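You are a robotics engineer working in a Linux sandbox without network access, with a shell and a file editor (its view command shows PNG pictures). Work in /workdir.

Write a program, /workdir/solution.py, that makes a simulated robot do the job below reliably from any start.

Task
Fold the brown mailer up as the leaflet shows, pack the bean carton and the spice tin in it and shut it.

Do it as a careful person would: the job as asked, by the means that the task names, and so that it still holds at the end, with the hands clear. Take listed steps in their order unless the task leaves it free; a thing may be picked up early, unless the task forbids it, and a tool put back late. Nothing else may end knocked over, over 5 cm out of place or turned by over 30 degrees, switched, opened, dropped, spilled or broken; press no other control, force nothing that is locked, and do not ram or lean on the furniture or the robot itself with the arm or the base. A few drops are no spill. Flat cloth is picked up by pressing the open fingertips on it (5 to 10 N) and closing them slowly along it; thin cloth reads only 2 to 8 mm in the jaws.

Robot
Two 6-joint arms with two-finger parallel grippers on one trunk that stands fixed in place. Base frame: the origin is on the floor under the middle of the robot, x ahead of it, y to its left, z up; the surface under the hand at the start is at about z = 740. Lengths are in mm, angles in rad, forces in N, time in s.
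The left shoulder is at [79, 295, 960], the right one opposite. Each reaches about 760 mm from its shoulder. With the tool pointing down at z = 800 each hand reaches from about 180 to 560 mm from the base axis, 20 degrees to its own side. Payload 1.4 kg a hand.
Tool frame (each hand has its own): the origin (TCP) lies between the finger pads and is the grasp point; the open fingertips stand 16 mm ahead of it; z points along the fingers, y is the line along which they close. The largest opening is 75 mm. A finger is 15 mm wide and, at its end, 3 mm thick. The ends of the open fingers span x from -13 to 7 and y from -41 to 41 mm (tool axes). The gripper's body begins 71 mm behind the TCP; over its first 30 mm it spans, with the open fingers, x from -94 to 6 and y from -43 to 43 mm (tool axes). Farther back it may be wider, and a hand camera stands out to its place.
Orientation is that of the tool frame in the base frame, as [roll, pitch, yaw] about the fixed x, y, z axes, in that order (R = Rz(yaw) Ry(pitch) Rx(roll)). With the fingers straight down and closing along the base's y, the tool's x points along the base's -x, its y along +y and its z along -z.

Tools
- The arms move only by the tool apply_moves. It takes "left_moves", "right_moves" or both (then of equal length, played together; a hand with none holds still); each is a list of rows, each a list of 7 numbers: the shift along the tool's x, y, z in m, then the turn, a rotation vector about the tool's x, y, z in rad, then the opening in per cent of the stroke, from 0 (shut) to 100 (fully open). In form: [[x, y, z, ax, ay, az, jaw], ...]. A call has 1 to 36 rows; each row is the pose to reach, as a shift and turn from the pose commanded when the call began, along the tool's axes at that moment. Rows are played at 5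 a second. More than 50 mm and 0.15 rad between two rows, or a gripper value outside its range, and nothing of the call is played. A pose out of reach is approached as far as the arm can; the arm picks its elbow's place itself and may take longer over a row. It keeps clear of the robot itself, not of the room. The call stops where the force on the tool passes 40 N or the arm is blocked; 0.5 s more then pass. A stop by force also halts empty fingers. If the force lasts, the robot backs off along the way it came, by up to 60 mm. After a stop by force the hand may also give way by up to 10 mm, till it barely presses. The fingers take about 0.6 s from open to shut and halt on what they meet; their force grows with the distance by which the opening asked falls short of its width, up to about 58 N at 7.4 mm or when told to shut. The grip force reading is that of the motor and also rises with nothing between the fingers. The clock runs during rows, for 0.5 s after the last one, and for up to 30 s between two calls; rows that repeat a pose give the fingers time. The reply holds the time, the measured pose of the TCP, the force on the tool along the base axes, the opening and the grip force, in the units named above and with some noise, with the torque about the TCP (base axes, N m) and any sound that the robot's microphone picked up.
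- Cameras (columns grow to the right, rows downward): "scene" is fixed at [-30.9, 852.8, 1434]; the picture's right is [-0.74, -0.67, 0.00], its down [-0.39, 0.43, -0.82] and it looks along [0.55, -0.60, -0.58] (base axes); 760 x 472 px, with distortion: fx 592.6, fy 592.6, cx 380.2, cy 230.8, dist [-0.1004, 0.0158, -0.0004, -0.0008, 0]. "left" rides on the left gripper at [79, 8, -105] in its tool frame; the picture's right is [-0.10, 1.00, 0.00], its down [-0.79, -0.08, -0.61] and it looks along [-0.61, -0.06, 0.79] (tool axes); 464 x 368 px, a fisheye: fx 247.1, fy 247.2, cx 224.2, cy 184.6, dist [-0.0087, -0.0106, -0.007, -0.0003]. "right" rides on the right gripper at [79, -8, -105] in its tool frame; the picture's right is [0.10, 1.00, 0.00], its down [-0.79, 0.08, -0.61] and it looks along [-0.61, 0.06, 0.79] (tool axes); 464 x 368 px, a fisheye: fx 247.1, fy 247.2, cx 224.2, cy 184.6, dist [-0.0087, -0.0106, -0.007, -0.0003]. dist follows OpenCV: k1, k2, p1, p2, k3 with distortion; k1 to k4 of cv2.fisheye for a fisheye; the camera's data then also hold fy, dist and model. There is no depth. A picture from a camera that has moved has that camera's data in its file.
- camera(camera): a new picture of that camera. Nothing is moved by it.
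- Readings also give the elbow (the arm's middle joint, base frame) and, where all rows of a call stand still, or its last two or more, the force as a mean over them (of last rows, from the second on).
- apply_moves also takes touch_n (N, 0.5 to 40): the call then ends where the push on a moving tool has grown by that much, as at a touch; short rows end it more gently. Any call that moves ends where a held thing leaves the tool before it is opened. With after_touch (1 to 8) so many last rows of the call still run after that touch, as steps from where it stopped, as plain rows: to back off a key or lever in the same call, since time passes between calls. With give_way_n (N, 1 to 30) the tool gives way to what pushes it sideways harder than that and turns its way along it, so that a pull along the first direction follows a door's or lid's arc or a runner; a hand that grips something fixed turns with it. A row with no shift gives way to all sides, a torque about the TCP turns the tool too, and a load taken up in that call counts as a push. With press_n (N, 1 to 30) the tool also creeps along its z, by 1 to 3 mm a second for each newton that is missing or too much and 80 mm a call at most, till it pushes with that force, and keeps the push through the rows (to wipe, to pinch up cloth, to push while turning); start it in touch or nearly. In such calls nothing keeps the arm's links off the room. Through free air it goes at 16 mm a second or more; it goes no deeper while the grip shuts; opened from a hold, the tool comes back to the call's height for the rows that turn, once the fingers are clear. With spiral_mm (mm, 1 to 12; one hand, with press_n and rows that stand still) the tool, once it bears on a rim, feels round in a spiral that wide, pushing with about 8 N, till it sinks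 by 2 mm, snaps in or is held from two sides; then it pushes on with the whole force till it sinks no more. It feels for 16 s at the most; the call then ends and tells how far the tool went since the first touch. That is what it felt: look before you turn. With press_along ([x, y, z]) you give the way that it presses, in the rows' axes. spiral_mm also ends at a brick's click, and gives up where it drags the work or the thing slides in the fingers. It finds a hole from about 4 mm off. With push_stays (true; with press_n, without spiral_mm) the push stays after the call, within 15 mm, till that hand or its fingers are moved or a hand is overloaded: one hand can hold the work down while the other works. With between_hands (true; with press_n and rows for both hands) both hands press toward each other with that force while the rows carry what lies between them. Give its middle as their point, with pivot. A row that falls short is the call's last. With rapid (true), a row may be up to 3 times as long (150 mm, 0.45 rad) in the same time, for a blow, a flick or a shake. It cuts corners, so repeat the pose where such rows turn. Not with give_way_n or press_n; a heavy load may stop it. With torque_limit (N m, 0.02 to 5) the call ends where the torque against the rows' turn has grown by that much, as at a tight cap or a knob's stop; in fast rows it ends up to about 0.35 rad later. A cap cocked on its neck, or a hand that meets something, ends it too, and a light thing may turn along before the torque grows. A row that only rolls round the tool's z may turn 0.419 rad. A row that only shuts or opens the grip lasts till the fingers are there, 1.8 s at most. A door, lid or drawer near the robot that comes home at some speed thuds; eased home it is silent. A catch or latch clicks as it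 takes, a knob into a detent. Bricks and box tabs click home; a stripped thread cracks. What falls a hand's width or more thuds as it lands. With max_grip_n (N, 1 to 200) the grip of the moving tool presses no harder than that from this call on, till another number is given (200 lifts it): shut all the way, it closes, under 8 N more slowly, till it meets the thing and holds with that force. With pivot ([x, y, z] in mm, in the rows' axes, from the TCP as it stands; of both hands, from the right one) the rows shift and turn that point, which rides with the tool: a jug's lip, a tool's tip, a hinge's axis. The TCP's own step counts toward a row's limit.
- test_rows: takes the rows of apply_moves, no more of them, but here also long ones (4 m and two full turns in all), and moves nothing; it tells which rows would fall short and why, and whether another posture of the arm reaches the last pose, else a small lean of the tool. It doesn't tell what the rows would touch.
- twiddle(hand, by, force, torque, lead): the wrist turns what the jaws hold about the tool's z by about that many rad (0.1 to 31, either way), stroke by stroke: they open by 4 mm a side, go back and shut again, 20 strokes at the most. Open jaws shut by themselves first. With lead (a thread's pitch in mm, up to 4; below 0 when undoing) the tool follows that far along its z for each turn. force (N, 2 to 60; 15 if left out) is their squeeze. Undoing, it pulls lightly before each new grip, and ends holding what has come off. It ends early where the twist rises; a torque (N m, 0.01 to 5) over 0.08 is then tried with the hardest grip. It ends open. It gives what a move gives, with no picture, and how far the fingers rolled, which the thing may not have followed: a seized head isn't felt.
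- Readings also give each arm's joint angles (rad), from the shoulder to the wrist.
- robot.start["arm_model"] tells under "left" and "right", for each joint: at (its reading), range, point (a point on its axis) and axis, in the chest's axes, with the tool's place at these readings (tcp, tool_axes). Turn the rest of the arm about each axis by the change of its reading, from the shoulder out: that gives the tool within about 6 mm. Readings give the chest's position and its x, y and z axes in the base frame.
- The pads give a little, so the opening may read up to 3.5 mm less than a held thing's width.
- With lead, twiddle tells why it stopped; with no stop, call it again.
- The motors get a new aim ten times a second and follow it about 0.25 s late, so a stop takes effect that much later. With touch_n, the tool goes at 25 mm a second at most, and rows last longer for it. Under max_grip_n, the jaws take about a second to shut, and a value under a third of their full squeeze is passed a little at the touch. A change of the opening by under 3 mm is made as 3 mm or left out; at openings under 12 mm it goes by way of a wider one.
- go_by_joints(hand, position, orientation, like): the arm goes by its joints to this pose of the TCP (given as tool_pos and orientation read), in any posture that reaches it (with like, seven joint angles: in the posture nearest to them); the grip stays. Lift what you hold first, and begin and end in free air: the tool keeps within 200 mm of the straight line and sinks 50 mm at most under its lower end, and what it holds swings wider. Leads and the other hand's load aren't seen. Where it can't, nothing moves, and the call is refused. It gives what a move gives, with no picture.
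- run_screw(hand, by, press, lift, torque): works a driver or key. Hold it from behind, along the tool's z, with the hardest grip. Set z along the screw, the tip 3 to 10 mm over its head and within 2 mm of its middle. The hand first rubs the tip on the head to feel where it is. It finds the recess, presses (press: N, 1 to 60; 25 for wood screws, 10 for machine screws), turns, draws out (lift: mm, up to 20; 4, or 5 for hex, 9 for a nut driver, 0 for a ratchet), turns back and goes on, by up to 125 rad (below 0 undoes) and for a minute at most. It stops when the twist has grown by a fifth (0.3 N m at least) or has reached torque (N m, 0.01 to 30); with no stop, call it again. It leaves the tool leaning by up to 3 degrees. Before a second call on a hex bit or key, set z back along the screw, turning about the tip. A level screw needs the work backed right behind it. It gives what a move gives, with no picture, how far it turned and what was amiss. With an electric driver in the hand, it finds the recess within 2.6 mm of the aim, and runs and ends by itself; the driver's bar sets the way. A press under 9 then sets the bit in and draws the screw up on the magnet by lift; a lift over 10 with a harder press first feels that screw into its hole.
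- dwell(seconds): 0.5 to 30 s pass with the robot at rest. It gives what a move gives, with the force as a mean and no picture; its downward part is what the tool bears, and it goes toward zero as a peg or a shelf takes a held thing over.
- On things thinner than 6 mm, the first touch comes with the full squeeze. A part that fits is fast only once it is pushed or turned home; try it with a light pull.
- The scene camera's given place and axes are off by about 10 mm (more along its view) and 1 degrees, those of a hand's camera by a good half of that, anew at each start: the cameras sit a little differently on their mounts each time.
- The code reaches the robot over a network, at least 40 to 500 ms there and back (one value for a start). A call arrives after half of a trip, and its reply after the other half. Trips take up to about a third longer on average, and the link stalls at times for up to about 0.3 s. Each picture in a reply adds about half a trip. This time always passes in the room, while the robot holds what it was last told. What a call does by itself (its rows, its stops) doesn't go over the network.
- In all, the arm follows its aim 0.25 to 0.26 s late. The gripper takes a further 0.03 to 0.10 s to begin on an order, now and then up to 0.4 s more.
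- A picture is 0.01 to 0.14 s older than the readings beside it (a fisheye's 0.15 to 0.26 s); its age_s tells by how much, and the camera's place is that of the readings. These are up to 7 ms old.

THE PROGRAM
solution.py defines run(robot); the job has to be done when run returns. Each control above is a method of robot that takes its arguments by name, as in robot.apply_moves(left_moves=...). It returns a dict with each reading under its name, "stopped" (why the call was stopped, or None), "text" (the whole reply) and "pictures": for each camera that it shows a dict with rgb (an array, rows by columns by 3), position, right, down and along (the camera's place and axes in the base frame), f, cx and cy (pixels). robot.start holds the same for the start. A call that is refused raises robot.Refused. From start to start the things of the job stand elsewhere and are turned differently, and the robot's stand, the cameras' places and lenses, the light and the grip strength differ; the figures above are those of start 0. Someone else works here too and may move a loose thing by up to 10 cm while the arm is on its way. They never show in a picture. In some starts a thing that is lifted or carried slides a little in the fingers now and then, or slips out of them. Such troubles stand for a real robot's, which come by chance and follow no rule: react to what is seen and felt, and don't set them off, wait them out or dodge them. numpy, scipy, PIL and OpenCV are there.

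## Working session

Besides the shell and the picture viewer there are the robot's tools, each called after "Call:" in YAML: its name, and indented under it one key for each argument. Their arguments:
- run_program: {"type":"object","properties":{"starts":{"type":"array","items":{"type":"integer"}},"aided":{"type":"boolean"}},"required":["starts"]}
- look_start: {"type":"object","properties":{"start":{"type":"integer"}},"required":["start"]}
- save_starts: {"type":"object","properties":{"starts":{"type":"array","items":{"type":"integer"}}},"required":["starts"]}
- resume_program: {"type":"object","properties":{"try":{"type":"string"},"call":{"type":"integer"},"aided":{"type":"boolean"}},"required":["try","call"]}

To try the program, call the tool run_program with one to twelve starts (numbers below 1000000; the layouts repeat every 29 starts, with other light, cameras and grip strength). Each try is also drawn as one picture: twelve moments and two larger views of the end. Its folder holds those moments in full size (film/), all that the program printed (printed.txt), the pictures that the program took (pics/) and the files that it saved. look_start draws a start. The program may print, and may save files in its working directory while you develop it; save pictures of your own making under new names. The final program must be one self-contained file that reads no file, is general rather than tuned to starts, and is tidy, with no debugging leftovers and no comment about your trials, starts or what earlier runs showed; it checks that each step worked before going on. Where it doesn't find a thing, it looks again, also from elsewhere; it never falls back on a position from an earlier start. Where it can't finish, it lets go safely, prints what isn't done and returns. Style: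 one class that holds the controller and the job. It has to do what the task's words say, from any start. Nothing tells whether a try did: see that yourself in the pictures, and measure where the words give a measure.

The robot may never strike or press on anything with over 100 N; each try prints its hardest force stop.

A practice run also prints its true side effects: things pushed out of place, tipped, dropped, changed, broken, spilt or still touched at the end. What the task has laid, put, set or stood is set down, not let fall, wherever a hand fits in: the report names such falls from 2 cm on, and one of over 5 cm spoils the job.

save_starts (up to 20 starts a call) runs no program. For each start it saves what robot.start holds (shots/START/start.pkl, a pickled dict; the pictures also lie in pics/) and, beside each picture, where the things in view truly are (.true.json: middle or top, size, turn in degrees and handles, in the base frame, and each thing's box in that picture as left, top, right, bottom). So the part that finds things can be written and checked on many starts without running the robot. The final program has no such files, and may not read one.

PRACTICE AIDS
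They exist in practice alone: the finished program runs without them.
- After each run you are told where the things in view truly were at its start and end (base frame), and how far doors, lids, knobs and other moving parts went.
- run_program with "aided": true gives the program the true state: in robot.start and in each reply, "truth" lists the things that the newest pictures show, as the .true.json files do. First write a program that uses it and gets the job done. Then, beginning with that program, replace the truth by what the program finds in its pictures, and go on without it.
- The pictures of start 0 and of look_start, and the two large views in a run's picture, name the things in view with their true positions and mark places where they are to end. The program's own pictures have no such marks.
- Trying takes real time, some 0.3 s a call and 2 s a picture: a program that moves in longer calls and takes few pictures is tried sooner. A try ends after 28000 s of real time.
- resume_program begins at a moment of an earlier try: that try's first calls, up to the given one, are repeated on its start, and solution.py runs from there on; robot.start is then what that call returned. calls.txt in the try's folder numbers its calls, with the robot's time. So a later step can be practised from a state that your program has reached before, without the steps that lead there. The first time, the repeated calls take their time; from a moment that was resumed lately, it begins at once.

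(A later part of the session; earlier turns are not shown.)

```bash
cd /workdir; ls; wc -l src/* dev/*; cat src/00_head.py src/10_model.py
```

```text
dev
mk.sh
pics
runs
shots
sol.py
solution.py
src
start0
tmp
    148 src/00_head.py
    108 src/10_model.py
    283 src/20_sight.py
    219 src/30_motion.py
    128 src/40_look.py
     79 src/45_plan.py
    182 src/50_job.py
    175 src/60_close.py
    176 src/70_steps.py
      0 dev/__pycache__
     63 dev/bot2.py
     49 dev/bot3.py
     65 dev/box.py
     56 dev/cal.py
     20 dev/coll.py
     17 dev/data.py
      6 dev/ed.py
     28 dev/env.py
    141 dev/harness.py
    161 dev/lib.py
     15 dev/mont.py
    239 dev/ops.py
     49 dev/smoke.py
      4 dev/spheres.npy
     38 dev/vis.py
   2449 total
"""Folds a roll-end mailer up from its flat blank, packs a carton and a tin in it and shuts it.

Lengths are in mm, forces in N, angles in degrees (joint angles in rad). The mailer's own frame
lies on the table under the middle of its floor, y toward the lid and x toward its right side.
"""
import re
from collections import namedtuple
from copy import deepcopy
from functools import partial
from itertools import product
from types import SimpleNamespace

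import cv2
import numpy as np
from numpy.lib.stride_tricks import sliding_window_view
from numpy.linalg import inv, norm
from scipy.linalg import block_diag
from scipy.ndimage import map_coordinates
from scipy.spatial.transform import Rotation

HANDS = ('left', 'right')
TABLE = 740.0
UP = np.array([0.0, 0.0, 1.0])
TIP = np.array([5.0, 0.0, 16.0])                    # the fingertips' middle in the tool frame
STROKE = 75.0
JOINTS = [0, 1, 3, 4, 5, 6]                         # the readings that belong to real joints
STIFFNESS = np.array([300, 330, 330, 16, 16, 9.0])  # N m per rad
FRICTION = np.radians([.07, .3, .17, .8, .8, .7])   # how far a joint trails its command
SAG = np.radians([0, 0, 0, .45, 0, -.15])
WRIST = np.array([[88, 0, -122, 18], [-45, 0, -235, 48], [-112, 0, -175, 33], [-44, 0, -80, 50]])
TRUNK = 178                                         # the balls of WRIST stay ahead of this x

Way = namedtuple('Way', 'axes tip force gap')


class Snag(Exception):
    """A step has not worked."""


def vec(*values):
    return np.array(values, float)


def unit(v):
    return np.asarray(v, float) / norm(v)


def cos_sin(degrees):
    return np.cos(np.radians(degrees)), np.sin(np.radians(degrees))


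def wrap(degrees):
    return (degrees + 180) % 360 - 180


def spin(vector):
    return cv2.Rodrigues(np.asarray(vector, float))[0]


def unspin(axes):
    return Rotation.from_matrix(axes).as_rotvec()


def rx(degrees):
    return spin([np.radians(degrees), 0, 0])


def ry(degrees):
    return spin([0, np.radians(degrees), 0])


def rz(degrees):
    return spin([0, 0, np.radians(degrees)])


def pose(axes=np.eye(3), origin=(0, 0, 0)):
    matrix = np.eye(4)
    matrix[:3, :3], matrix[:3, 3] = axes, origin
    return matrix


def flat_pose(x, y, yaw):
    return pose(rz(yaw), (x, y, TABLE))


def yaw_of(frame):
    return np.degrees(np.arctan2(frame[1, 0], frame[0, 0]))


def twist(six):
    return pose(spin(six[3:]), six[:3])


def untwist(frame):
    return np.r_[frame[:3, 3], unspin(frame[:3, :3])]


def hinged(point, axis, degrees):
    axes = spin(np.radians(degrees) * np.asarray(axis, float))
    return pose(axes, point - axes @ point)


def apply(frame, points):
    return np.asarray(points, float) @ frame[:3, :3].T + frame[:3, 3]


def aim(azimuth, tilt):
    """Tool axes whose fingers lean by tilt from straight down toward the azimuth."""
    return rz(azimuth) @ ry(-tilt) @ np.diag([-1.0, 1, -1])


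def shifted(way, step):
    return way._replace(tip=way.tip + step)


def blend(a, b, share):
    """The way that lies this share of the way from a to b."""
    return Way(a.axes @ spin(share * unspin(a.axes.T @ b.axes)),
               *(u + share * (v - u) for u, v in zip(a[1:], b[1:])))


def forward(arm, q):
    """The tool's pose at these joint angles, and its Jacobian."""
    frame, axes, points = np.eye(4), [], []
    for axis, point, angle in zip(arm.axes, arm.points, q - arm.zero):
        axes.append(frame[:3, :3] @ axis)
        points.append(apply(frame, point))
        frame = frame @ hinged(point, axis, np.degrees(angle))
    frame = frame @ arm.tool
    return frame, np.r_[np.cross(axes, frame[:3, 3] - points).T, np.transpose(axes)]


def inverse(arm, way, q=None):
    """Joint angles that put the fingertips at the way, or None."""
    origin = way.tip - way.axes @ TIP
    if q is None:
        bearing = np.arctan2(*(origin - arm.points[0])[1::-1])
        q = vec(bearing * arm.axes[0, 2], .7, 1.4, 1, 1.57, 0)
    weight = vec(1, 1, 1, 200, 200, 200)
    for _ in range(60):
        frame, jacobian = forward(arm, q)
        error = weight * np.r_[origin - frame[:3, 3], unspin(way.axes @ frame[:3, :3].T)]
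        if norm(error) < .05:
            return q
        jacobian = jacobian * weight[:, None]
        step = np.linalg.solve(jacobian.T @ jacobian + 25 * np.eye(6), jacobian.T @ error)
        q = np.clip(q + step * min(1, .4 / np.abs(step).max()), *arm.limits.T)
    return None
def orthonormal(matrix):
    left, _, right = np.linalg.svd(matrix)
    return left @ right


def camera_pose(picture):
    axes = np.c_[picture['right'], picture['down'], picture['along']]
    return pose(orthonormal(axes), picture['position'])


def mirrored(outline):
    return [(-x, y) for x, y in outline[::-1]]


def make_panels():
    """Each panel's parent, a point and the axis of its hinge, and its outline in the blank."""
    middle = {
        'floor': (None, 0, [(103.3, -61.6), (103.3, 61.6)]),
        'front': ('floor', -61.6, [(10, -129), (100, -129), (100, -61.6)]),
        'back': ('floor', 61.7, [(100, 61.7), (100, 129.6)]),
        'lid': ('back', 129.6, [(92, 129.6), (92, 249.3)]),
        'tuck': ('lid', 249.3, [(86, 249.3), (86, 292), (81, 304), (69, 310.5)])}
    sides = {
        'front ear': ('front', 100, [(100, -128), (131, -125), (155.5, -112), (155.5, -67),
                                     (100, -66)]),
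        'back ear': ('back', 100, [(100, 66), (155.5, 67), (155.5, 112), (131, 125), (100, 128)]),
        'wing': ('lid', 92, [(92, 133), (110, 140.2), (122.3, 149.5), (133.3, 161.5), (143, 174.8),
                             (149, 185), (149, 222), (92, 243)]),
        'outer': ('floor', 103.3, [(103.3, -62), (171.3, -62), (171.3, 62), (103.3, 62)]),
        'ridge': ('outer', 171.3, [(171.3, -58.5), (178, -58.5), (178, 58.5), (171.3, 58.5)]),
        'inner': ('ridge', 178, [(178, -58.5), (242, -55.7), (242, -45), (245, -42), (245, -23),
                                 (242, -20), (242, 20), (245, 23), (245, 42), (242, 45),
                                 (242, 55.7), (178, 58.5)])}
    panels = {name: (parent, vec(0, y, 0), vec(np.sign(y), 0, 0), np.array(half + mirrored(half)))
              for name, (parent, y, half) in middle.items()}
    for name, (parent, x, outline) in sides.items():
        for side in (1, -1):
            panels[name, side] = ((parent, side) if parent in sides else parent,
                                  vec(side * x, 0, 0), vec(0, -side, 0),
                                  np.array(outline if side > 0 else mirrored(outline)))
    return panels


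PANELS = make_panels()
HINGES = list(PANELS)[1:]
WALLS = {-1: 'front', 1: 'back'}
NOTCHES = {'front ear': ((163, -68), (173, -79)), 'back ear': ((163, 68), (173, 79)),
           'wing': ((122, 137), (140, 143)), 'tuck': ((94, 250), (106, 258))}


NOTCH_PAIRS = [((first, side), (second, -side))[::order] for side in (1, -1) for order in (1, -1)
               for first, second in (('front ear', 'wing'), ('front ear', 'tuck'),
                                     ('front ear', 'back ear'), ('wing', 'wing'))]
BENCH = flat_pose(435, 0, -90)
BOWS = [vec(x, side * y) for x, y in ((0, 0), (0, 50), (-25, 100), (-40, 150)) for side in (-1, 1)]
UNDER_LID = ((57, 335, 60), (57, 330, 7), (57, 275, 7), (70, 262, 60), (74, 240, 105), (74, 214, 133),
             (74, 191, 98), (72, 155, 45), (67, 139, 23), (63, 124, 9))    # lean, y and z
WALL_ROOM = [(-47, -190), (60, -190), (140, 330), (140, 400), (20, 460), (-47, 460)]
SIDE_ROOM = [(226, -125), (385, -58), (385, 45), (305, 95)]    # what the hands sweep, low down


def panel_frames(folds):
    """Each panel's middle plane in the mailer's frame."""
    frames = {'floor': pose(origin=1.5 * UP)}
    for name in HINGES:
        parent, point, axis, _ = PANELS[name]
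        frames[name] = frames[parent] @ hinged(point, axis, folds[name])
    return frames


def between(start, goal):
    """Poses on the table that lead from the start to the goal in small steps."""
    turn = wrap(yaw_of(goal) - yaw_of(start))
    count = 1 + int(max(norm(goal[:3, 3] - start[:3, 3]), 3.5 * abs(turn)) / 14)
    return [pose(rz(turn * share) @ start[:3, :3], (start + share * (goal - start))[:3, 3])
            for share in np.linspace(0, 1, count + 1)]


def notch_track(notch, frames):
    """Where a fingertip goes that enters a notch and rides in it through the frames."""
    name, side = notch
    inside, outside = (vec(side * x, y, 0) for x, y in NOTCHES[name])
    return np.array([apply(frames[0], outside), *[apply(frame, inside) for frame in frames]])


def across(lean, tilt=10):
    """Fingers that close along the mailer's y, leaning to its front by lean and to its left."""
    return rx(-lean) @ aim(180, tilt)


def along(lean, tilt):
    """Fingers that close along the mailer's x, leaning to its left by lean and to its back."""
    return ry(lean) @ aim(90, tilt)


def in_plane(slant):
    """Fingers that straddle the lid or the tuck from above, slanting in from its right side."""
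    return rz(-slant) @ rx(90)


Item = namedtuple('Item', 'name colour size hand tilt berth lean squeeze')
ITEMS = (Item('spice tin', 'red', (76, 50, 18), 'right', 35, (58, 6, 90), -9, 16),
         Item('bean carton', 'cream', (110, 55, 23), 'left', 22, (-27, 17, 0), 17, 11))

Flap = namedtuple('Flap', 'name spot slants push lean')
WING = Flap(('wing', 1), (134, 181), (55, 72), 4, 9)
TUCK = Flap('tuck', (30, 296), (45, 45), 6.5, 6)
CLAMP = WING._replace(spot=(114, 194), slants=(72, 72))wc: dev/__pycache__: Is a directory
```

```bash
cd /workdir; cat src/30_motion.py
```

```text
class Packer:
    """The controller and the job."""

    def __init__(self, robot):
        self.robot = robot
        self.reply = robot.start
        self.arms = {hand: self.new_arm(hand) for hand in HANDS}
        self.box = np.eye(4)
        self.folds = dict.fromkeys(HINGES, 0.0)
        self.places = {}
        self.table = self.room = self.edge = None
        self.clicks = 0
        self.pinned = None
        self.assign('right')

    # ---- Arms

    def new_arm(self, hand):
        model, chest = self.reply['arm_model'][hand], vec(*self.reply['chest position'])
        read, picture = self.read_pose(hand), self.reply['pictures'][hand]
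        arm = SimpleNamespace(
            zero=np.array(model['at'])[JOINTS], limits=np.array(model['range'])[JOINTS],
            points=np.array(model['point'])[JOINTS] + chest,
            axes=np.array([unit(model['axis'][joint]) for joint in JOINTS]),
            tool=pose(orthonormal(np.transpose(model['tool_axes'])), model['tcp'] + chest),
            mount=inv(read) @ camera_pose(picture), grey=np.zeros(3),
            lens=vec(picture['f'], picture['cx'], picture['cy'], *picture['dist']),
            bias=np.zeros(6), offset=np.zeros(3), shift=np.zeros(3), drift=np.zeros(6), told=read)
        arm.q = arm.pull = self.read_joints(hand)
        arm.way = Way(read[:3, :3], apply(read, TIP), np.zeros(3), STROKE)
        return arm

    def read_pose(self, hand):
        axes = Rotation.from_euler('xyz', self.reply[hand + '_orientation']).as_matrix()
        return pose(axes, self.reply[hand + '_tool_pos'])

    def read_joints(self, hand):
        return np.array(self.reply[hand + '_joint angles'])[JOINTS]

    def read_force(self, hand):
        return np.array(self.reply.get(hand + '_mean force', self.reply[hand + '_wrist_force']))

    def read_gap(self, hand):
        return self.reply[hand + '_finger_gap']

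    def tool_pose(self, hand):
        """Where the tool truly is, as far as is known."""
        arm = self.arms[hand]
        return pose(origin=arm.shift) @ forward(arm, self.read_joints(hand) + arm.bias)[0]

    def call(self, control, **arguments):
        self.reply = getattr(self.robot, control)(**arguments)
        self.clicks += self.reply['text'].count('click')
        return self.reply

    def picture(self, camera):
        return self.robot.camera(camera=camera)['pictures'][camera]

    def reaches(self, hand, way, margin=.2):
        """Whether the hand gets to the way well within its joints' ranges and off the trunk."""
        arm = self.arms[hand]
        if ((WRIST[:, :3] - TIP) @ way.axes[0] + way.tip[0] - WRIST[:, 3]).min() < TRUNK:
            return False
        q = inverse(arm, shifted(way, 12 * unit(way.tip - arm.points[1])))
        return q is not None and np.abs(arm.limits.T - q).min() > margin

    def command(self, arm, way):
        """The pose to ask of the soft joints so that the tips get to the way with its force."""
        q = inverse(arm, way, arm.q)
        if q is None:
            raise Snag('a pose is out of reach')
        wrench = np.r_[way.force, np.cross(way.axes @ TIP, way.force)]
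        pull = q + forward(arm, q)[1].T @ wrench / 1000 / STIFFNESS
        arm.drift = np.clip(arm.drift + (pull - arm.pull) / (.4 * FRICTION), -1, 1)
        arm.q, arm.pull, arm.way = q, pull, way
        return forward(arm, pull - arm.bias + SAG + FRICTION * arm.drift)[0]

    def settle(self, hand):
        """Take the place where the hand has got to as its aim."""
        arm = self.arms[hand]
        arm.q = arm.pull = self.read_joints(hand) + arm.bias
        frame = forward(arm, arm.q)[0]
        arm.way = Way(frame[:3, :3], apply(frame, TIP), np.zeros(3), arm.way.gap)

    def legs(self, ways):
        """Per leg of the ways, each moving hand's aim; a pin answers the working hand's push."""
        last = {hand: self.arms[hand].way for hand in HANDS}
        for index in range(max(map(len, ways.values()))):
            leg = {}
            for hand, path in ways.items():
                way = path[min(index, len(path) - 1)]
                leg[hand] = way._replace(tip=way.tip - self.arms[hand].shift,
                                         gap=last[hand].gap if way.gap is None else way.gap)
            if self.pinned and self.helper not in ways:
                answer = leg[self.worker].force * [-.6, -.6, 0] - self.pinned * UP
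                leg[self.helper] = last[self.helper]._replace(force=answer)
            last.update(leg)
            yield leg

    def play(self, ways, step=30, hold=0, **options):
        """Move the hands through their ways together, by at most step a row."""
        rows = []
        for leg in self.legs(ways):
            starts = {hand: self.arms[hand].way for hand in leg}
            count = max(max(norm(b.tip - a.tip) / step, norm(unspin(a.axes.T @ b.axes)) / .13,
                            norm(b.force - a.force) / 5, .5)
                        for a, b in zip(starts.values(), leg.values()))
            for share in np.linspace(0, 1, int(np.ceil(count - .01)) + 1)[1:]:
                row = {}
                for hand in leg:
                    way = blend(starts[hand], leg[hand], share)
                    row[hand] = self.command(self.arms[hand], way), way.gap
                rows += self.bridge(rows[-1] if rows else None, row)
        rows += rows[-1:] * hold
        while rows:
            rows = self.bridge(None, rows[0]) + rows[1:]
            rows = rows[self.send(rows[:36], options):]

    def bridge(self, before, row):
        """The row, after as many rows as the controller needs between it and the one before."""
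        starts = {hand: before[hand][0] if before else self.arms[hand].told for hand in row}
        steps = {hand: untwist(inv(starts[hand]) @ row[hand][0]) for hand in row}
        count = 1 + int(max(max(norm(s[:3]) / 48, norm(s[3:]) / .145) for s in steps.values()))
        return [{hand: (starts[hand] @ twist(steps[hand] * index / count), row[hand][1])
                 for hand in row} for index in range(1, count + 1)]

    def send(self, rows, options):
        """Play rows of poses and gaps; gives how many were played."""
        moves = {}
        for hand in rows[0]:
            back = inv(self.arms[hand].told)
            moves[hand + '_moves'] = [
                (untwist(back @ row[hand][0]) / [1000, 1000, 1000, 1, 1, 1]).tolist()
                + [float(np.clip(100 * row[hand][1] / STROKE, 0, 100))] for row in rows]
            self.arms[hand].told = rows[-1][hand][0]
        reply = self.call('apply_moves', **moves, **options)
        if not reply['stopped'] and 'out of reach' not in reply['text']:
            return len(rows)
        for hand in HANDS:
            self.arms[hand].told = self.read_pose(hand)
        slipped = re.search(r'row (\d+).*held thing left', reply['text'])
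        if slipped:
            return max(1, int(slipped[1]))
        for hand in HANDS:
            self.settle(hand)
        self.pinned = None
        raise Snag(reply['stopped'] or 'a pose is out of reach')

    def jump(self, hand, way):
        """Go to a way in free air by the joints."""
        arm = self.arms[hand]
        way = way._replace(tip=way.tip - arm.shift, gap=arm.way.gap)
        q = inverse(arm, way)
        if q is None:
            raise Snag('a pose is out of reach')
        arm.q = q
        told = self.command(arm, way)
        self.call('go_by_joints', hand=hand, position=told[:3, 3].tolist(),
                  orientation=Rotation.from_matrix(told[:3, :3]).as_euler('xyz').tolist(),
                  like=np.insert(q, 2, 0).tolist())
        arm.told = told

    # ---- Moves in the mailer's frame

    def assign(self, worker, side=1):
        """Name the working hand; with side -1 all ways are mirrored to the mailer's left."""
        self.worker, self.helper = worker, HANDS[worker == 'left']
        self.mirror = vec(side, 1, 1)

    def way(self, axes, tip, force=(0, 0, 0), gap=None):
        frame = self.box[:3, :3] * self.mirror
        return Way(frame @ axes * self.mirror[[1, 0, 2]], apply(self.box, tip * self.mirror),
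                   frame @ force, gap)

    def work(self, *ways, **options):
        self.play({self.worker: ways}, **options)

    def help(self, *ways, **options):
        self.play({self.helper: ways}, **options)

    def tip(self, hand):
        return apply(inv(self.box) @ self.tool_pose(hand), TIP) * self.mirror

    def land(self, hand, way):
        """Lower the fingertips onto the surface on which the way lies, and learn their height."""
        self.play({hand: [way._replace(tip=way.tip + 7 * UP)]})
        for depth in range(-3, 16, 2):
            self.play({hand: [way._replace(tip=way.tip - depth * UP)]}, step=3, hold=1)
            height = apply(self.tool_pose(hand), TIP)[2] - way.tip[2]
            push = self.read_force(hand)[2]
            if push > 9 or (push > 4.5 and height + depth > 2.5):
                self.arms[hand].shift = self.arms[hand].shift - (height + .07 * push) * UP
                return
        raise Snag('the fingers have met no surface')

    def bear_down(self, hand, way, push):
        """Press the fingertips on a surface; gives the force to ask for that push."""
        arm = self.arms[hand]
        self.land(hand, way)
        self.settle(hand)
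        anchor = arm.way._replace(tip=arm.way.tip + arm.shift)
        self.play({hand: [anchor._replace(force=-.6 * push * UP)]}, hold=1)
        asked = push * np.clip(.6 * push / max(self.read_force(hand)[2], 1), .5, 1.5)
        self.play({hand: [anchor._replace(force=-asked * UP)]}, hold=1)
        return asked

    def pin(self, axes, x, y, push=20):
        """Hold the mailer's floor down with the helping hand while the other one works."""
        self.help(self.way(axes, (x, y, 22), gap=0))
        self.pinned = self.bear_down(self.helper, self.way(axes, (x, y, 3)), push)

    def let_up(self, hand, height=25):
        arm = self.arms[hand]
        eased = arm.way._replace(tip=arm.way.tip + arm.shift, force=np.zeros(3))
        self.play({hand: [eased, eased._replace(tip=eased.tip + height * UP)]})

    def unpin(self, height=25):
        self.pinned = None
        self.let_up(self.helper, height)
```

```bash
cd /workdir; cat src/50_job.py src/70_steps.py
```

```text
    # ---- Moving the blank

    def slide(self, goal, push=7):
        """Push the blank toward the goal between two fingertips that stand in opposite notches."""
        frames, tracks, leans = self.plan_slide(self.route(self.box, goal, MAILER.points))
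        ways = {}
        for hand, track, axes in zip(HANDS, tracks, leans):
            self.jump(hand, Way(axes, track[0] + 60 * UP, np.zeros(3), None))
            self.play({hand: [Way(axes, track[0] + 20 * UP, np.zeros(3), 0)]})
            if track[0, 0] > self.edge + 3:
                self.land(hand, Way(axes, track[0], np.zeros(3), 0))
            else:
                self.play({hand: [Way(axes, track[0], np.zeros(3), 0)]}, step=6)
            ways[hand] = [Way(axes, tip, push * (.7 * step / max(norm(step), 2) - UP), 0)
                          for tip, step in zip(track[1:], np.diff(track, axis=0))]
        for first in [0, *range(1, len(frames), 3)]:
            self.play({hand: ways[hand][first:first + (3 if first else 1)] for hand in HANDS})
            for hand in HANDS:
                x, _, z = apply(self.tool_pose(hand), TIP)
                self.arms[hand].shift = self.arms[hand].shift - (z - TABLE + .4) * (x > self.edge) * UP
        self.box = frames[-1]
        for hand in HANDS:
            self.let_up(hand, 60)

    def leaning(self, hand, track):
        """Tool axes, leaning in from the hand's side, with which it can follow the track."""
        for tilt in (10, 20, 30):
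            for azimuth in (55, 35, 75, 15, 95):
                axes = aim(azimuth if hand == 'right' else -azimuth, tilt)
                if all(self.reaches(hand, Way(axes, tip, 0, 0)) for tip in
                       (track[0] + 60 * UP, track[-1] + 60 * UP, track[-1], *track[::3])):
                    return axes

    # ---- Folding

    def pry(self, axes, edge, inward, hinge, push, lift, upto, follow=0):
        """Raise a panel that lies flat by the friction of a fingertip pushed against its edge."""
        edge, inward, hinge = vec(*edge, 0), vec(*inward, 0), vec(*hinge, 0)
        before = edge - 10 * inward
        self.work(self.way(axes, before + 25 * UP, gap=0))
        self.land(self.worker, self.way(axes, before))
        self.work(self.way(axes, before + 1.5 * UP), self.way(axes, edge + 3 * inward + UP),
                  step=5, hold=1)
        self.work(*[self.way(axes, edge + 3 * inward - UP, share * push * inward - 3 * UP)
                    for share in (0, 0, .33, .67, 1)], hold=1)
        ways = []
        for angle in range(0, upto + 1, 2):
            swing = hinged(hinge, np.cross(UP, inward), angle)
            point = apply(swing, edge + .5 * UP)
            force = swing[:3, :3] @ (push * inward + lift * min(1, angle / 18) * UP)
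            turned = spin(follow * unspin(swing[:3, :3])) @ axes
            ways.append(self.way(turned, point + 3 * inward, force))
        self.work(*ways)
        held = (self.tip(self.worker) - point) @ inward < 20
        self.work(self.way(turned, point - 8 * inward + 5 * UP),
                  self.way(turned, before + (point[2] + 5) * UP), step=20)
        return held

    def on_wall(self, end, angle, reach=56, depth=4.5, force=1):
        """A way with the fingertips at the outer face of the back (end 1) or the front wall."""
        c, s = cos_sin(angle)
        outward, inward = vec(0, end * c, s), vec(0, -end * s, c)
        tip = vec(-22 * (end < 0), end * 61.7, 1.5) + reach * outward - depth * inward
        if end > 0:
            axes = across(np.interp(angle, [12, 25, 50, 70, 150], [62, 68, 68, 57, 20]),
                          np.interp(angle, [65, 110], [22, 12]))
        else:
            axes = across(np.interp(angle, [60, 140], [-55, -46]), 15)
        return self.way(axes, np.maximum(tip, (-np.inf, -np.inf, 2)), force * 320 / reach * inward, 0)

    def wall_angle(self, end):
        """The angle of a wall, as told by the fingertips that press on it."""
        _, y, z = self.tip(self.worker) - vec(0, end * 61.7, 1.5)
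        return np.degrees(np.arctan2(z, end * y) - np.arcsin(4 / np.hypot(y, z)))

    def press_wall(self, end, angle, target):
        """Press a wall on from this angle till it is at the target, then let it spring back."""
        for _ in range(8):
            short = target - self.wall_angle(end)
            if short < 1.5 or norm(self.read_force(self.worker)) > 13:
                break
            angles = angle + np.linspace(0, min(7, short + 1), 4)[1:]
            self.work(*[self.on_wall(end, a) for a in angles], hold=1)
            angle = angles[-1]
        self.folds[WALLS[end]] = min(86, .647 * (self.wall_angle(end) - 18))
        self.work(*[self.on_wall(end, a, force=np.interp(a, [.6 * target, target], [0, .8]))
                    for a in np.arange(self.wall_angle(end), .55 * target, -10)],
                  self.on_wall(end, 70, 70, 25, 0))

    def crease_wall(self, end, target):
        """Get behind a wall that stands off the table, and bend it well past upright."""
        rest = self.folds[WALLS[end]]
        start = min(70, rest)
        self.work(self.on_wall(end, max(0, start - 12), 95, 12, 0), self.on_wall(end, start, 56, 14, 0), step=15)
        self.work(*[self.on_wall(end, a, force=np.interp(a, [rest, 125], [.2, 1]))
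                    for a in np.linspace(start, target - 12, 14)], hold=1)
        self.press_wall(end, target - 12, target)

    def raise_back(self):
        """Lift the lid over the hand, reach under it to the back wall and bend that up."""
        self.work(*[self.way(across(lean, 22), (0, y, z)) for lean, y, z in UNDER_LID], step=15)
        self.work(*[self.on_wall(1, a, 60, force=np.interp(a, [12, 25], [0, 1]))
                    for a in range(20, 87, 6)], hold=2)
        self.folds.update(back=38, lid=18)
        self.work(self.on_wall(1, 25, 85, force=0), self.on_wall(1, 15, 150, force=0))

    def bend_front(self, target):
        """Tip the floor up by the back wall, so that the pinned front wall takes a set."""
        def lifting(angle, force=0):
            swing = hinged(vec(0, -61.6, 1.5), (1, 0, 0), angle)
            return self.way(across(62, 22), apply(swing, (0, 92, 18)), force * swing[:3, :3] @ (0, -1.5, 2.5))

        self.work(self.on_wall(1, 15, 80, force=0), lifting(0), step=15)
        self.work(*[lifting(a, min(1, a / 12)) for a in range(5, target + 1, 5)], hold=4)
        self.work(*[lifting(a) for a in range(target, -1, -10)], self.on_wall(1, 15, 80, force=0))

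    def carry(self, goal):
        """Slide the half-folded mailer to the goal by its front wall."""
        c, s = cos_sin(self.folds['front'])
        grip, axes = vec(25, -61.6 - 42 * c, 42 * s), across(0, 15)
        self.work(self.way(axes, grip + 70 * UP, gap=36), self.way(axes, grip), hold=1)
        self.work(self.way(axes, grip, gap=0), hold=3, max_grip_n=20)
        self.settle(self.worker)
        arm = self.arms[self.worker]
        held = inv(self.box) @ pose(arm.way.axes, arm.way.tip + arm.shift + 3 * UP)
        points = placed(MAILER, list(panel_frames(self.folds).values()))
        poses = [frame @ held for frame in self.route(self.box, goal, points)]
        ways = [Way(frame[:3, :3], frame[:3, 3], np.zeros(3), 0) for frame in poses]
        self.work(*ways, hold=2)
        self.box = goal
        self.work(ways[-1]._replace(tip=ways[-1].tip - 3 * UP, gap=36), hold=3, max_grip_n=200)
        self.let_up(self.worker, 70)

    def fold_ear(self, end, target):
        """Sweep the front (end -1) or the back ear in and past square, low over the floor."""
        axes = aim(135, 47) @ rz(106) if end > 0 else aim(160, 52) @ rz(76)

        def behind(angle):
            c, s = cos_sin(angle)
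            return self.way(axes, (100 + 44 * c + 5 * s, end * (64 - 44 * s + 6 * c), 17))

        self.work(self.way(axes, (205, end * 100, 70), gap=0), self.way(axes, (185, end * 100, 17)),
                  self.way(axes, (140, end * 100, 17)))
        self.work(*[behind(a) for a in [*range(-20, target, 20), target]], step=12, hold=1)
        self.work(behind(110), self.way(axes, (130, end * 10, 25)), self.way(axes, (205, end * 10, 70)))

    def roll_side(self):
        """Raise a side wall, roll its inner wall over the ears and press the tabs home."""
        def finger(x, z, lean, force=(0, 0, 0), gap=0):
            return self.way(along(lean, 25), vec(x, -8, z) + ry(lean) @ (gap / 2, 0, 0), force, gap)

        def on_outer(angle):
            c, s = cos_sin(angle)
            reach, depth = np.interp(angle, [30, 70], [118, 110]), np.interp(angle, [20, 45], [12, 3])
            return finger(103.3 + reach * c + depth * s, max(3, 1.5 + reach * s - depth * c), 58,
                          2.2 * vec(-s, 0, c), np.interp(angle, [45, 90], [0, 58]))

        def on_inner(angle):
            c, s = cos_sin(angle)
            x, z = 103.3 - 42 * s + 3 * c, 69.5 + 42 * c + 3 * s
            return finger(x, z, min(58, np.degrees(np.arctan2(z - 55, 111 - x))),
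                          np.interp(angle, [70, 110], [5, 3]) * vec(-c * (c > 0), 0, -s),
                          min(58, np.hypot(z - 55, 111 - x)))

        self.work(finger(262, 30, 30), finger(262, 6, 58), finger(222, 4, 58))
        self.work(*[on_outer(a) for a in range(10, 91, 10)], step=15)
        self.work(*[on_inner(a) for a in range(10, 71, 15)], step=12)
        self.work(*[on_inner(a) for a in range(80, 111, 10)], step=12)
        self.work(finger(68, 40, 0, -3 * UP, 43), finger(76, 24, 0, -3 * UP, 36), step=8, hold=1)
        self.work(finger(76, 24, 0, gap=36)._replace(gap=0), hold=4, max_grip_n=25)
        axes, clicks = along(0, 46), self.clicks
        self.work(self.way(along(0, 25), (100, -8, 24)), hold=2)
        self.work(self.way(along(0, 25), (100, -8, 24), gap=15), hold=2, max_grip_n=200)
        self.work(self.way(axes, (100, 28, 24)), step=8)
        self.work(self.way(axes, (100, 28, 24), gap=10), hold=5)
        for z in (18, 13, 9, 5, 2, -1, -4):
            self.work(self.way(axes, (100, 28, z)), step=2, hold=1)
            if self.clicks >= clicks + 2 or self.read_force(self.worker)[2] > 33:
                break
        self.work(self.way(axes, (100, 28, 20)), self.way(axes, (100, 28, 20), gap=36), hold=2)
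        self.work(self.way(along(0, 25), (100, -8, 110)))

    # ---- The steps of the leaflet

    def own(self, name):
        """The panel of that name on the side at which the work is."""
        return name, int(self.mirror[0])

    def off(self, goal):
        """How far the mailer is from the goal, counting a degree as 3 mm."""
        return max(norm(goal[:3, 3] - self.box[:3, 3]), 3 * abs(wrap(yaw_of(goal) - yaw_of(self.box))))

    def lay_out(self):
        """Turn the blank so that its lid points to one hand and its front wall to the other."""
        self.choose_places()
        self.clear_way()
        for _ in range(6):
            self.inspect()
            if self.off(self.station) < 22:
                return
            self.slide(self.station)
        raise Snag('the blank does not slide into place')

    def start_back_wall(self):
        self.assign(HANDS[self.side > 0], self.side)
        self.jump(self.worker, self.way(across(0), (0, 320, 70)))
        self.jump(self.helper, self.way(across(-30, 15), (0, -20, 70)))
        self.pin(across(-30, 15), 0, 10, 20)
        for _ in range(4):
            self.pry(across(0), (0, 310.5), (0, -1), (0, 61.7), 7, 1.6, 38, .7)
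            self.glance(vec(0, 260, 10), vec(150, 60, 170), 'back', 'lid', 'tuck')
            if self.height('tuck') > 14:
                break
        self.raise_back()
        self.unpin()

    def start_front_wall(self):
        self.pin(across(0, 15), 0, -74, 13)
        self.bend_front(55)
        self.unpin(30)

    def fold_back_wall(self):
        self.help(self.way(across(-20, 15), (0, -36, 45)))
        self.pin(across(-52), 0, -34, 20)
        self.crease_wall(1, 136)
        self.crease_wall(1, 138)
        self.work(self.way(across(50), (0, 150, 70)), self.way(across(30, 20), (0, 200, 130)))
        self.unpin(30)
        self.help(self.way(across(-52), (0, -170, 70)))
        self.inspect('back', 'lid', 'tuck', 'front')

    def fold_front_wall(self):
        self.assign(HANDS[self.side < 0], self.side)
        axes = across(-2, 40)
        self.jump(self.worker, self.way(across(-55, 15), (-22, -180, 50)))
        self.help(self.way(across(10, 35), (25, 170, 285)), self.way(axes, (25, -25, 285)),
                  self.way(axes, (20, -25, 60)), self.way(axes, (20, 0, 25), gap=0))
        self.pin(axes, 20, 20, 18)
        self.land(self.worker, self.on_wall(-1, 0, 95, force=0)._replace(tip=apply(self.box, self.mirror * (-22, -157, 0))))
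        self.crease_wall(-1, 136)
        self.crease_wall(-1, 138)
        self.unpin(20)
        self.work(self.way(across(-35, 15), (-22, -170, 90)))
        self.jump(self.worker, self.way(across(0, 15), (10, -320, 200)))
        self.help(self.way(axes, (20, -12, 30)), self.way(axes, (20, -25, 85)),
                  self.way(across(0, 15), (25, -70, 120)))
        self.glance(vec(0, -30, 30), vec(60, -270, 220), 'front')
        self.jump(self.worker, self.way(across(0, 15), (10, -320, 200)))
        self.assign(self.helper, self.side)
        self.carry(self.bench)
        self.work(self.way(across(0, 15), (120, -70, 140)))
        self.inspect('front', 'back', 'lid')

    def take_side(self, side):
        """Put the working hand over a side wall and hold the floor down with the other one."""
        self.assign(HANDS[side > 0], side)
        axes = along(-10, 27)
        self.jump(self.worker, self.way(along(45, 10), (230, 0, 120)))
        self.jump(self.helper, self.way(axes, (-150, -40, 140)))
        self.help(self.way(axes, (-42, -25, 110), gap=0))
        self.pin(axes, -42, -8, 20)

    def leave_side(self):
        axes = along(-10, 27)
        self.unpin(20)
        self.help(self.way(axes, (-42, -25, 110)), self.way(axes, (-150, -40, 140)))

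    def fold_ears(self, side):
        self.take_side(side)
        for end, name in ((1, 'back ear'), (-1, 'front ear')):
            self.fold_ear(end, 155)
            self.folds[name, side] = 84
        self.leave_side()
        self.inspect(('back ear', side), ('front ear', side))

    def fold_side_wall(self, side):
        self.take_side(side)
        names = [(name, side) for name in ('outer', 'ridge', 'inner')]
        for _ in range(4):
            self.pry(along(0, 25), (242, -8), (-1, 0), (103.3, 0), 7, 1.8, 40)
            self.track([self.view(self.worker)], names)
            if self.height(('inner', side)) > 7:
                break
        self.roll_side()
        self.folds.update(dict.fromkeys(names, 90), front=89, back=89)
        self.work(self.way(along(0, 25), (230, -8, 130)))
        self.leave_side()
        self.inspect(*names)

    def centre(self):
        """Bring the open box to where both hands have the most room round its lid."""
        self.assign('right')
        for _ in range(2):
            if self.off(BENCH) > 18:
                self.jump('right', self.way(across(0, 15), (60, -70, 140)))
                self.carry(BENCH)
                self.inspect()

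    def pack(self, item):
        side = 1 if item.hand == 'right' else -1
        if self.choose_grip(item, [item.tilt]) is None:
            around = grown(covered([self.box], [PANELS['floor'][3]]), 110)
            self.park(item, np.minimum(depth_in(around == 0) - depth_in(around), self.table + 10))
        grip = self.pick(item, [item.tilt])
        self.assign(item.hand)
        self.work(shifted(self.holding(item, self.places[item], grip), 70 * UP)._replace(gap=0))
        axes = rz(item.berth[2]) @ rx(item.lean) @ aim(0, item.tilt)
        self.jump(item.hand, self.way(axes, (side * 200, -50, 140)))
        self.view(item.hand)
        self.stow(item)
        self.work(self.way(axes, (side * 220, -50, 140)))
        self.inspect()

    def fold_flaps(self):
        self.assign('left', -1)
        self.clamp_lid()
        self.jump(self.worker, self.way(rx(105) @ in_plane(45), (230, 40, 200)))
        self.fold_flap(WING, 160)
        self.work(self.pinching(CLAMP, 158), step=8)
        self.work(self.pinching(CLAMP, 170)._replace(gap=0), hold=4, max_grip_n=45)
        self.let_go()
        self.assign('right')
        self.pinned = .1
        self.fold_flap(WING, 162)
        self.leave_flap(WING)
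        self.work(self.way(rx(105) @ in_plane(45), (150, 70, 220)))
        self.fold_flap(TUCK, 140)
        self.leave_flap(TUCK)
        self.work(self.way(rx(105) @ in_plane(45), (200, 0, 250)))
        self.pinned = None
        self.assign('left', -1)
        self.leave_flap(WING)
        self.work(self.way(rx(105) @ in_plane(45), (230, 20, 200)))
        self.folds.update({'tuck': 78, ('wing', 1): 100, ('wing', -1): 100})
        self.inspect('lid', 'tuck', ('wing', 1), ('wing', -1))
        self.spread_wings(89)
        self.inspect('lid', 'tuck', ('wing', 1), ('wing', -1))

    def shut(self):
        self.stand_by('left')
        self.assign('right')
        self.jump('right', self.way(rx(102) @ in_plane(45), (100, 30, 240)))
        self.shut_lid()
        self.folds.update(lid=88, tuck=90)
        self.inspect('lid')

    def steps(self):
        return [('look round', self.survey), ('lay the blank out', self.lay_out),
                ('start the back wall', self.start_back_wall), ('start the front wall', self.start_front_wall),
                ('raise the back wall', self.fold_back_wall), ('raise the front wall', self.fold_front_wall),
                ('fold the right ears in', partial(self.fold_ears, 1)),
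                ('fold the left ears in', partial(self.fold_ears, -1)),
                ('roll the left wall', partial(self.fold_side_wall, -1)),
                ('roll the right wall', partial(self.fold_side_wall, 1)),
                ('set the box straight', self.centre),
                *[(f'pack the {item.name}', partial(self.pack, item)) for item in ITEMS],
                ('fold the flaps of the lid', self.fold_flaps), ('shut the lid', self.shut)]
```

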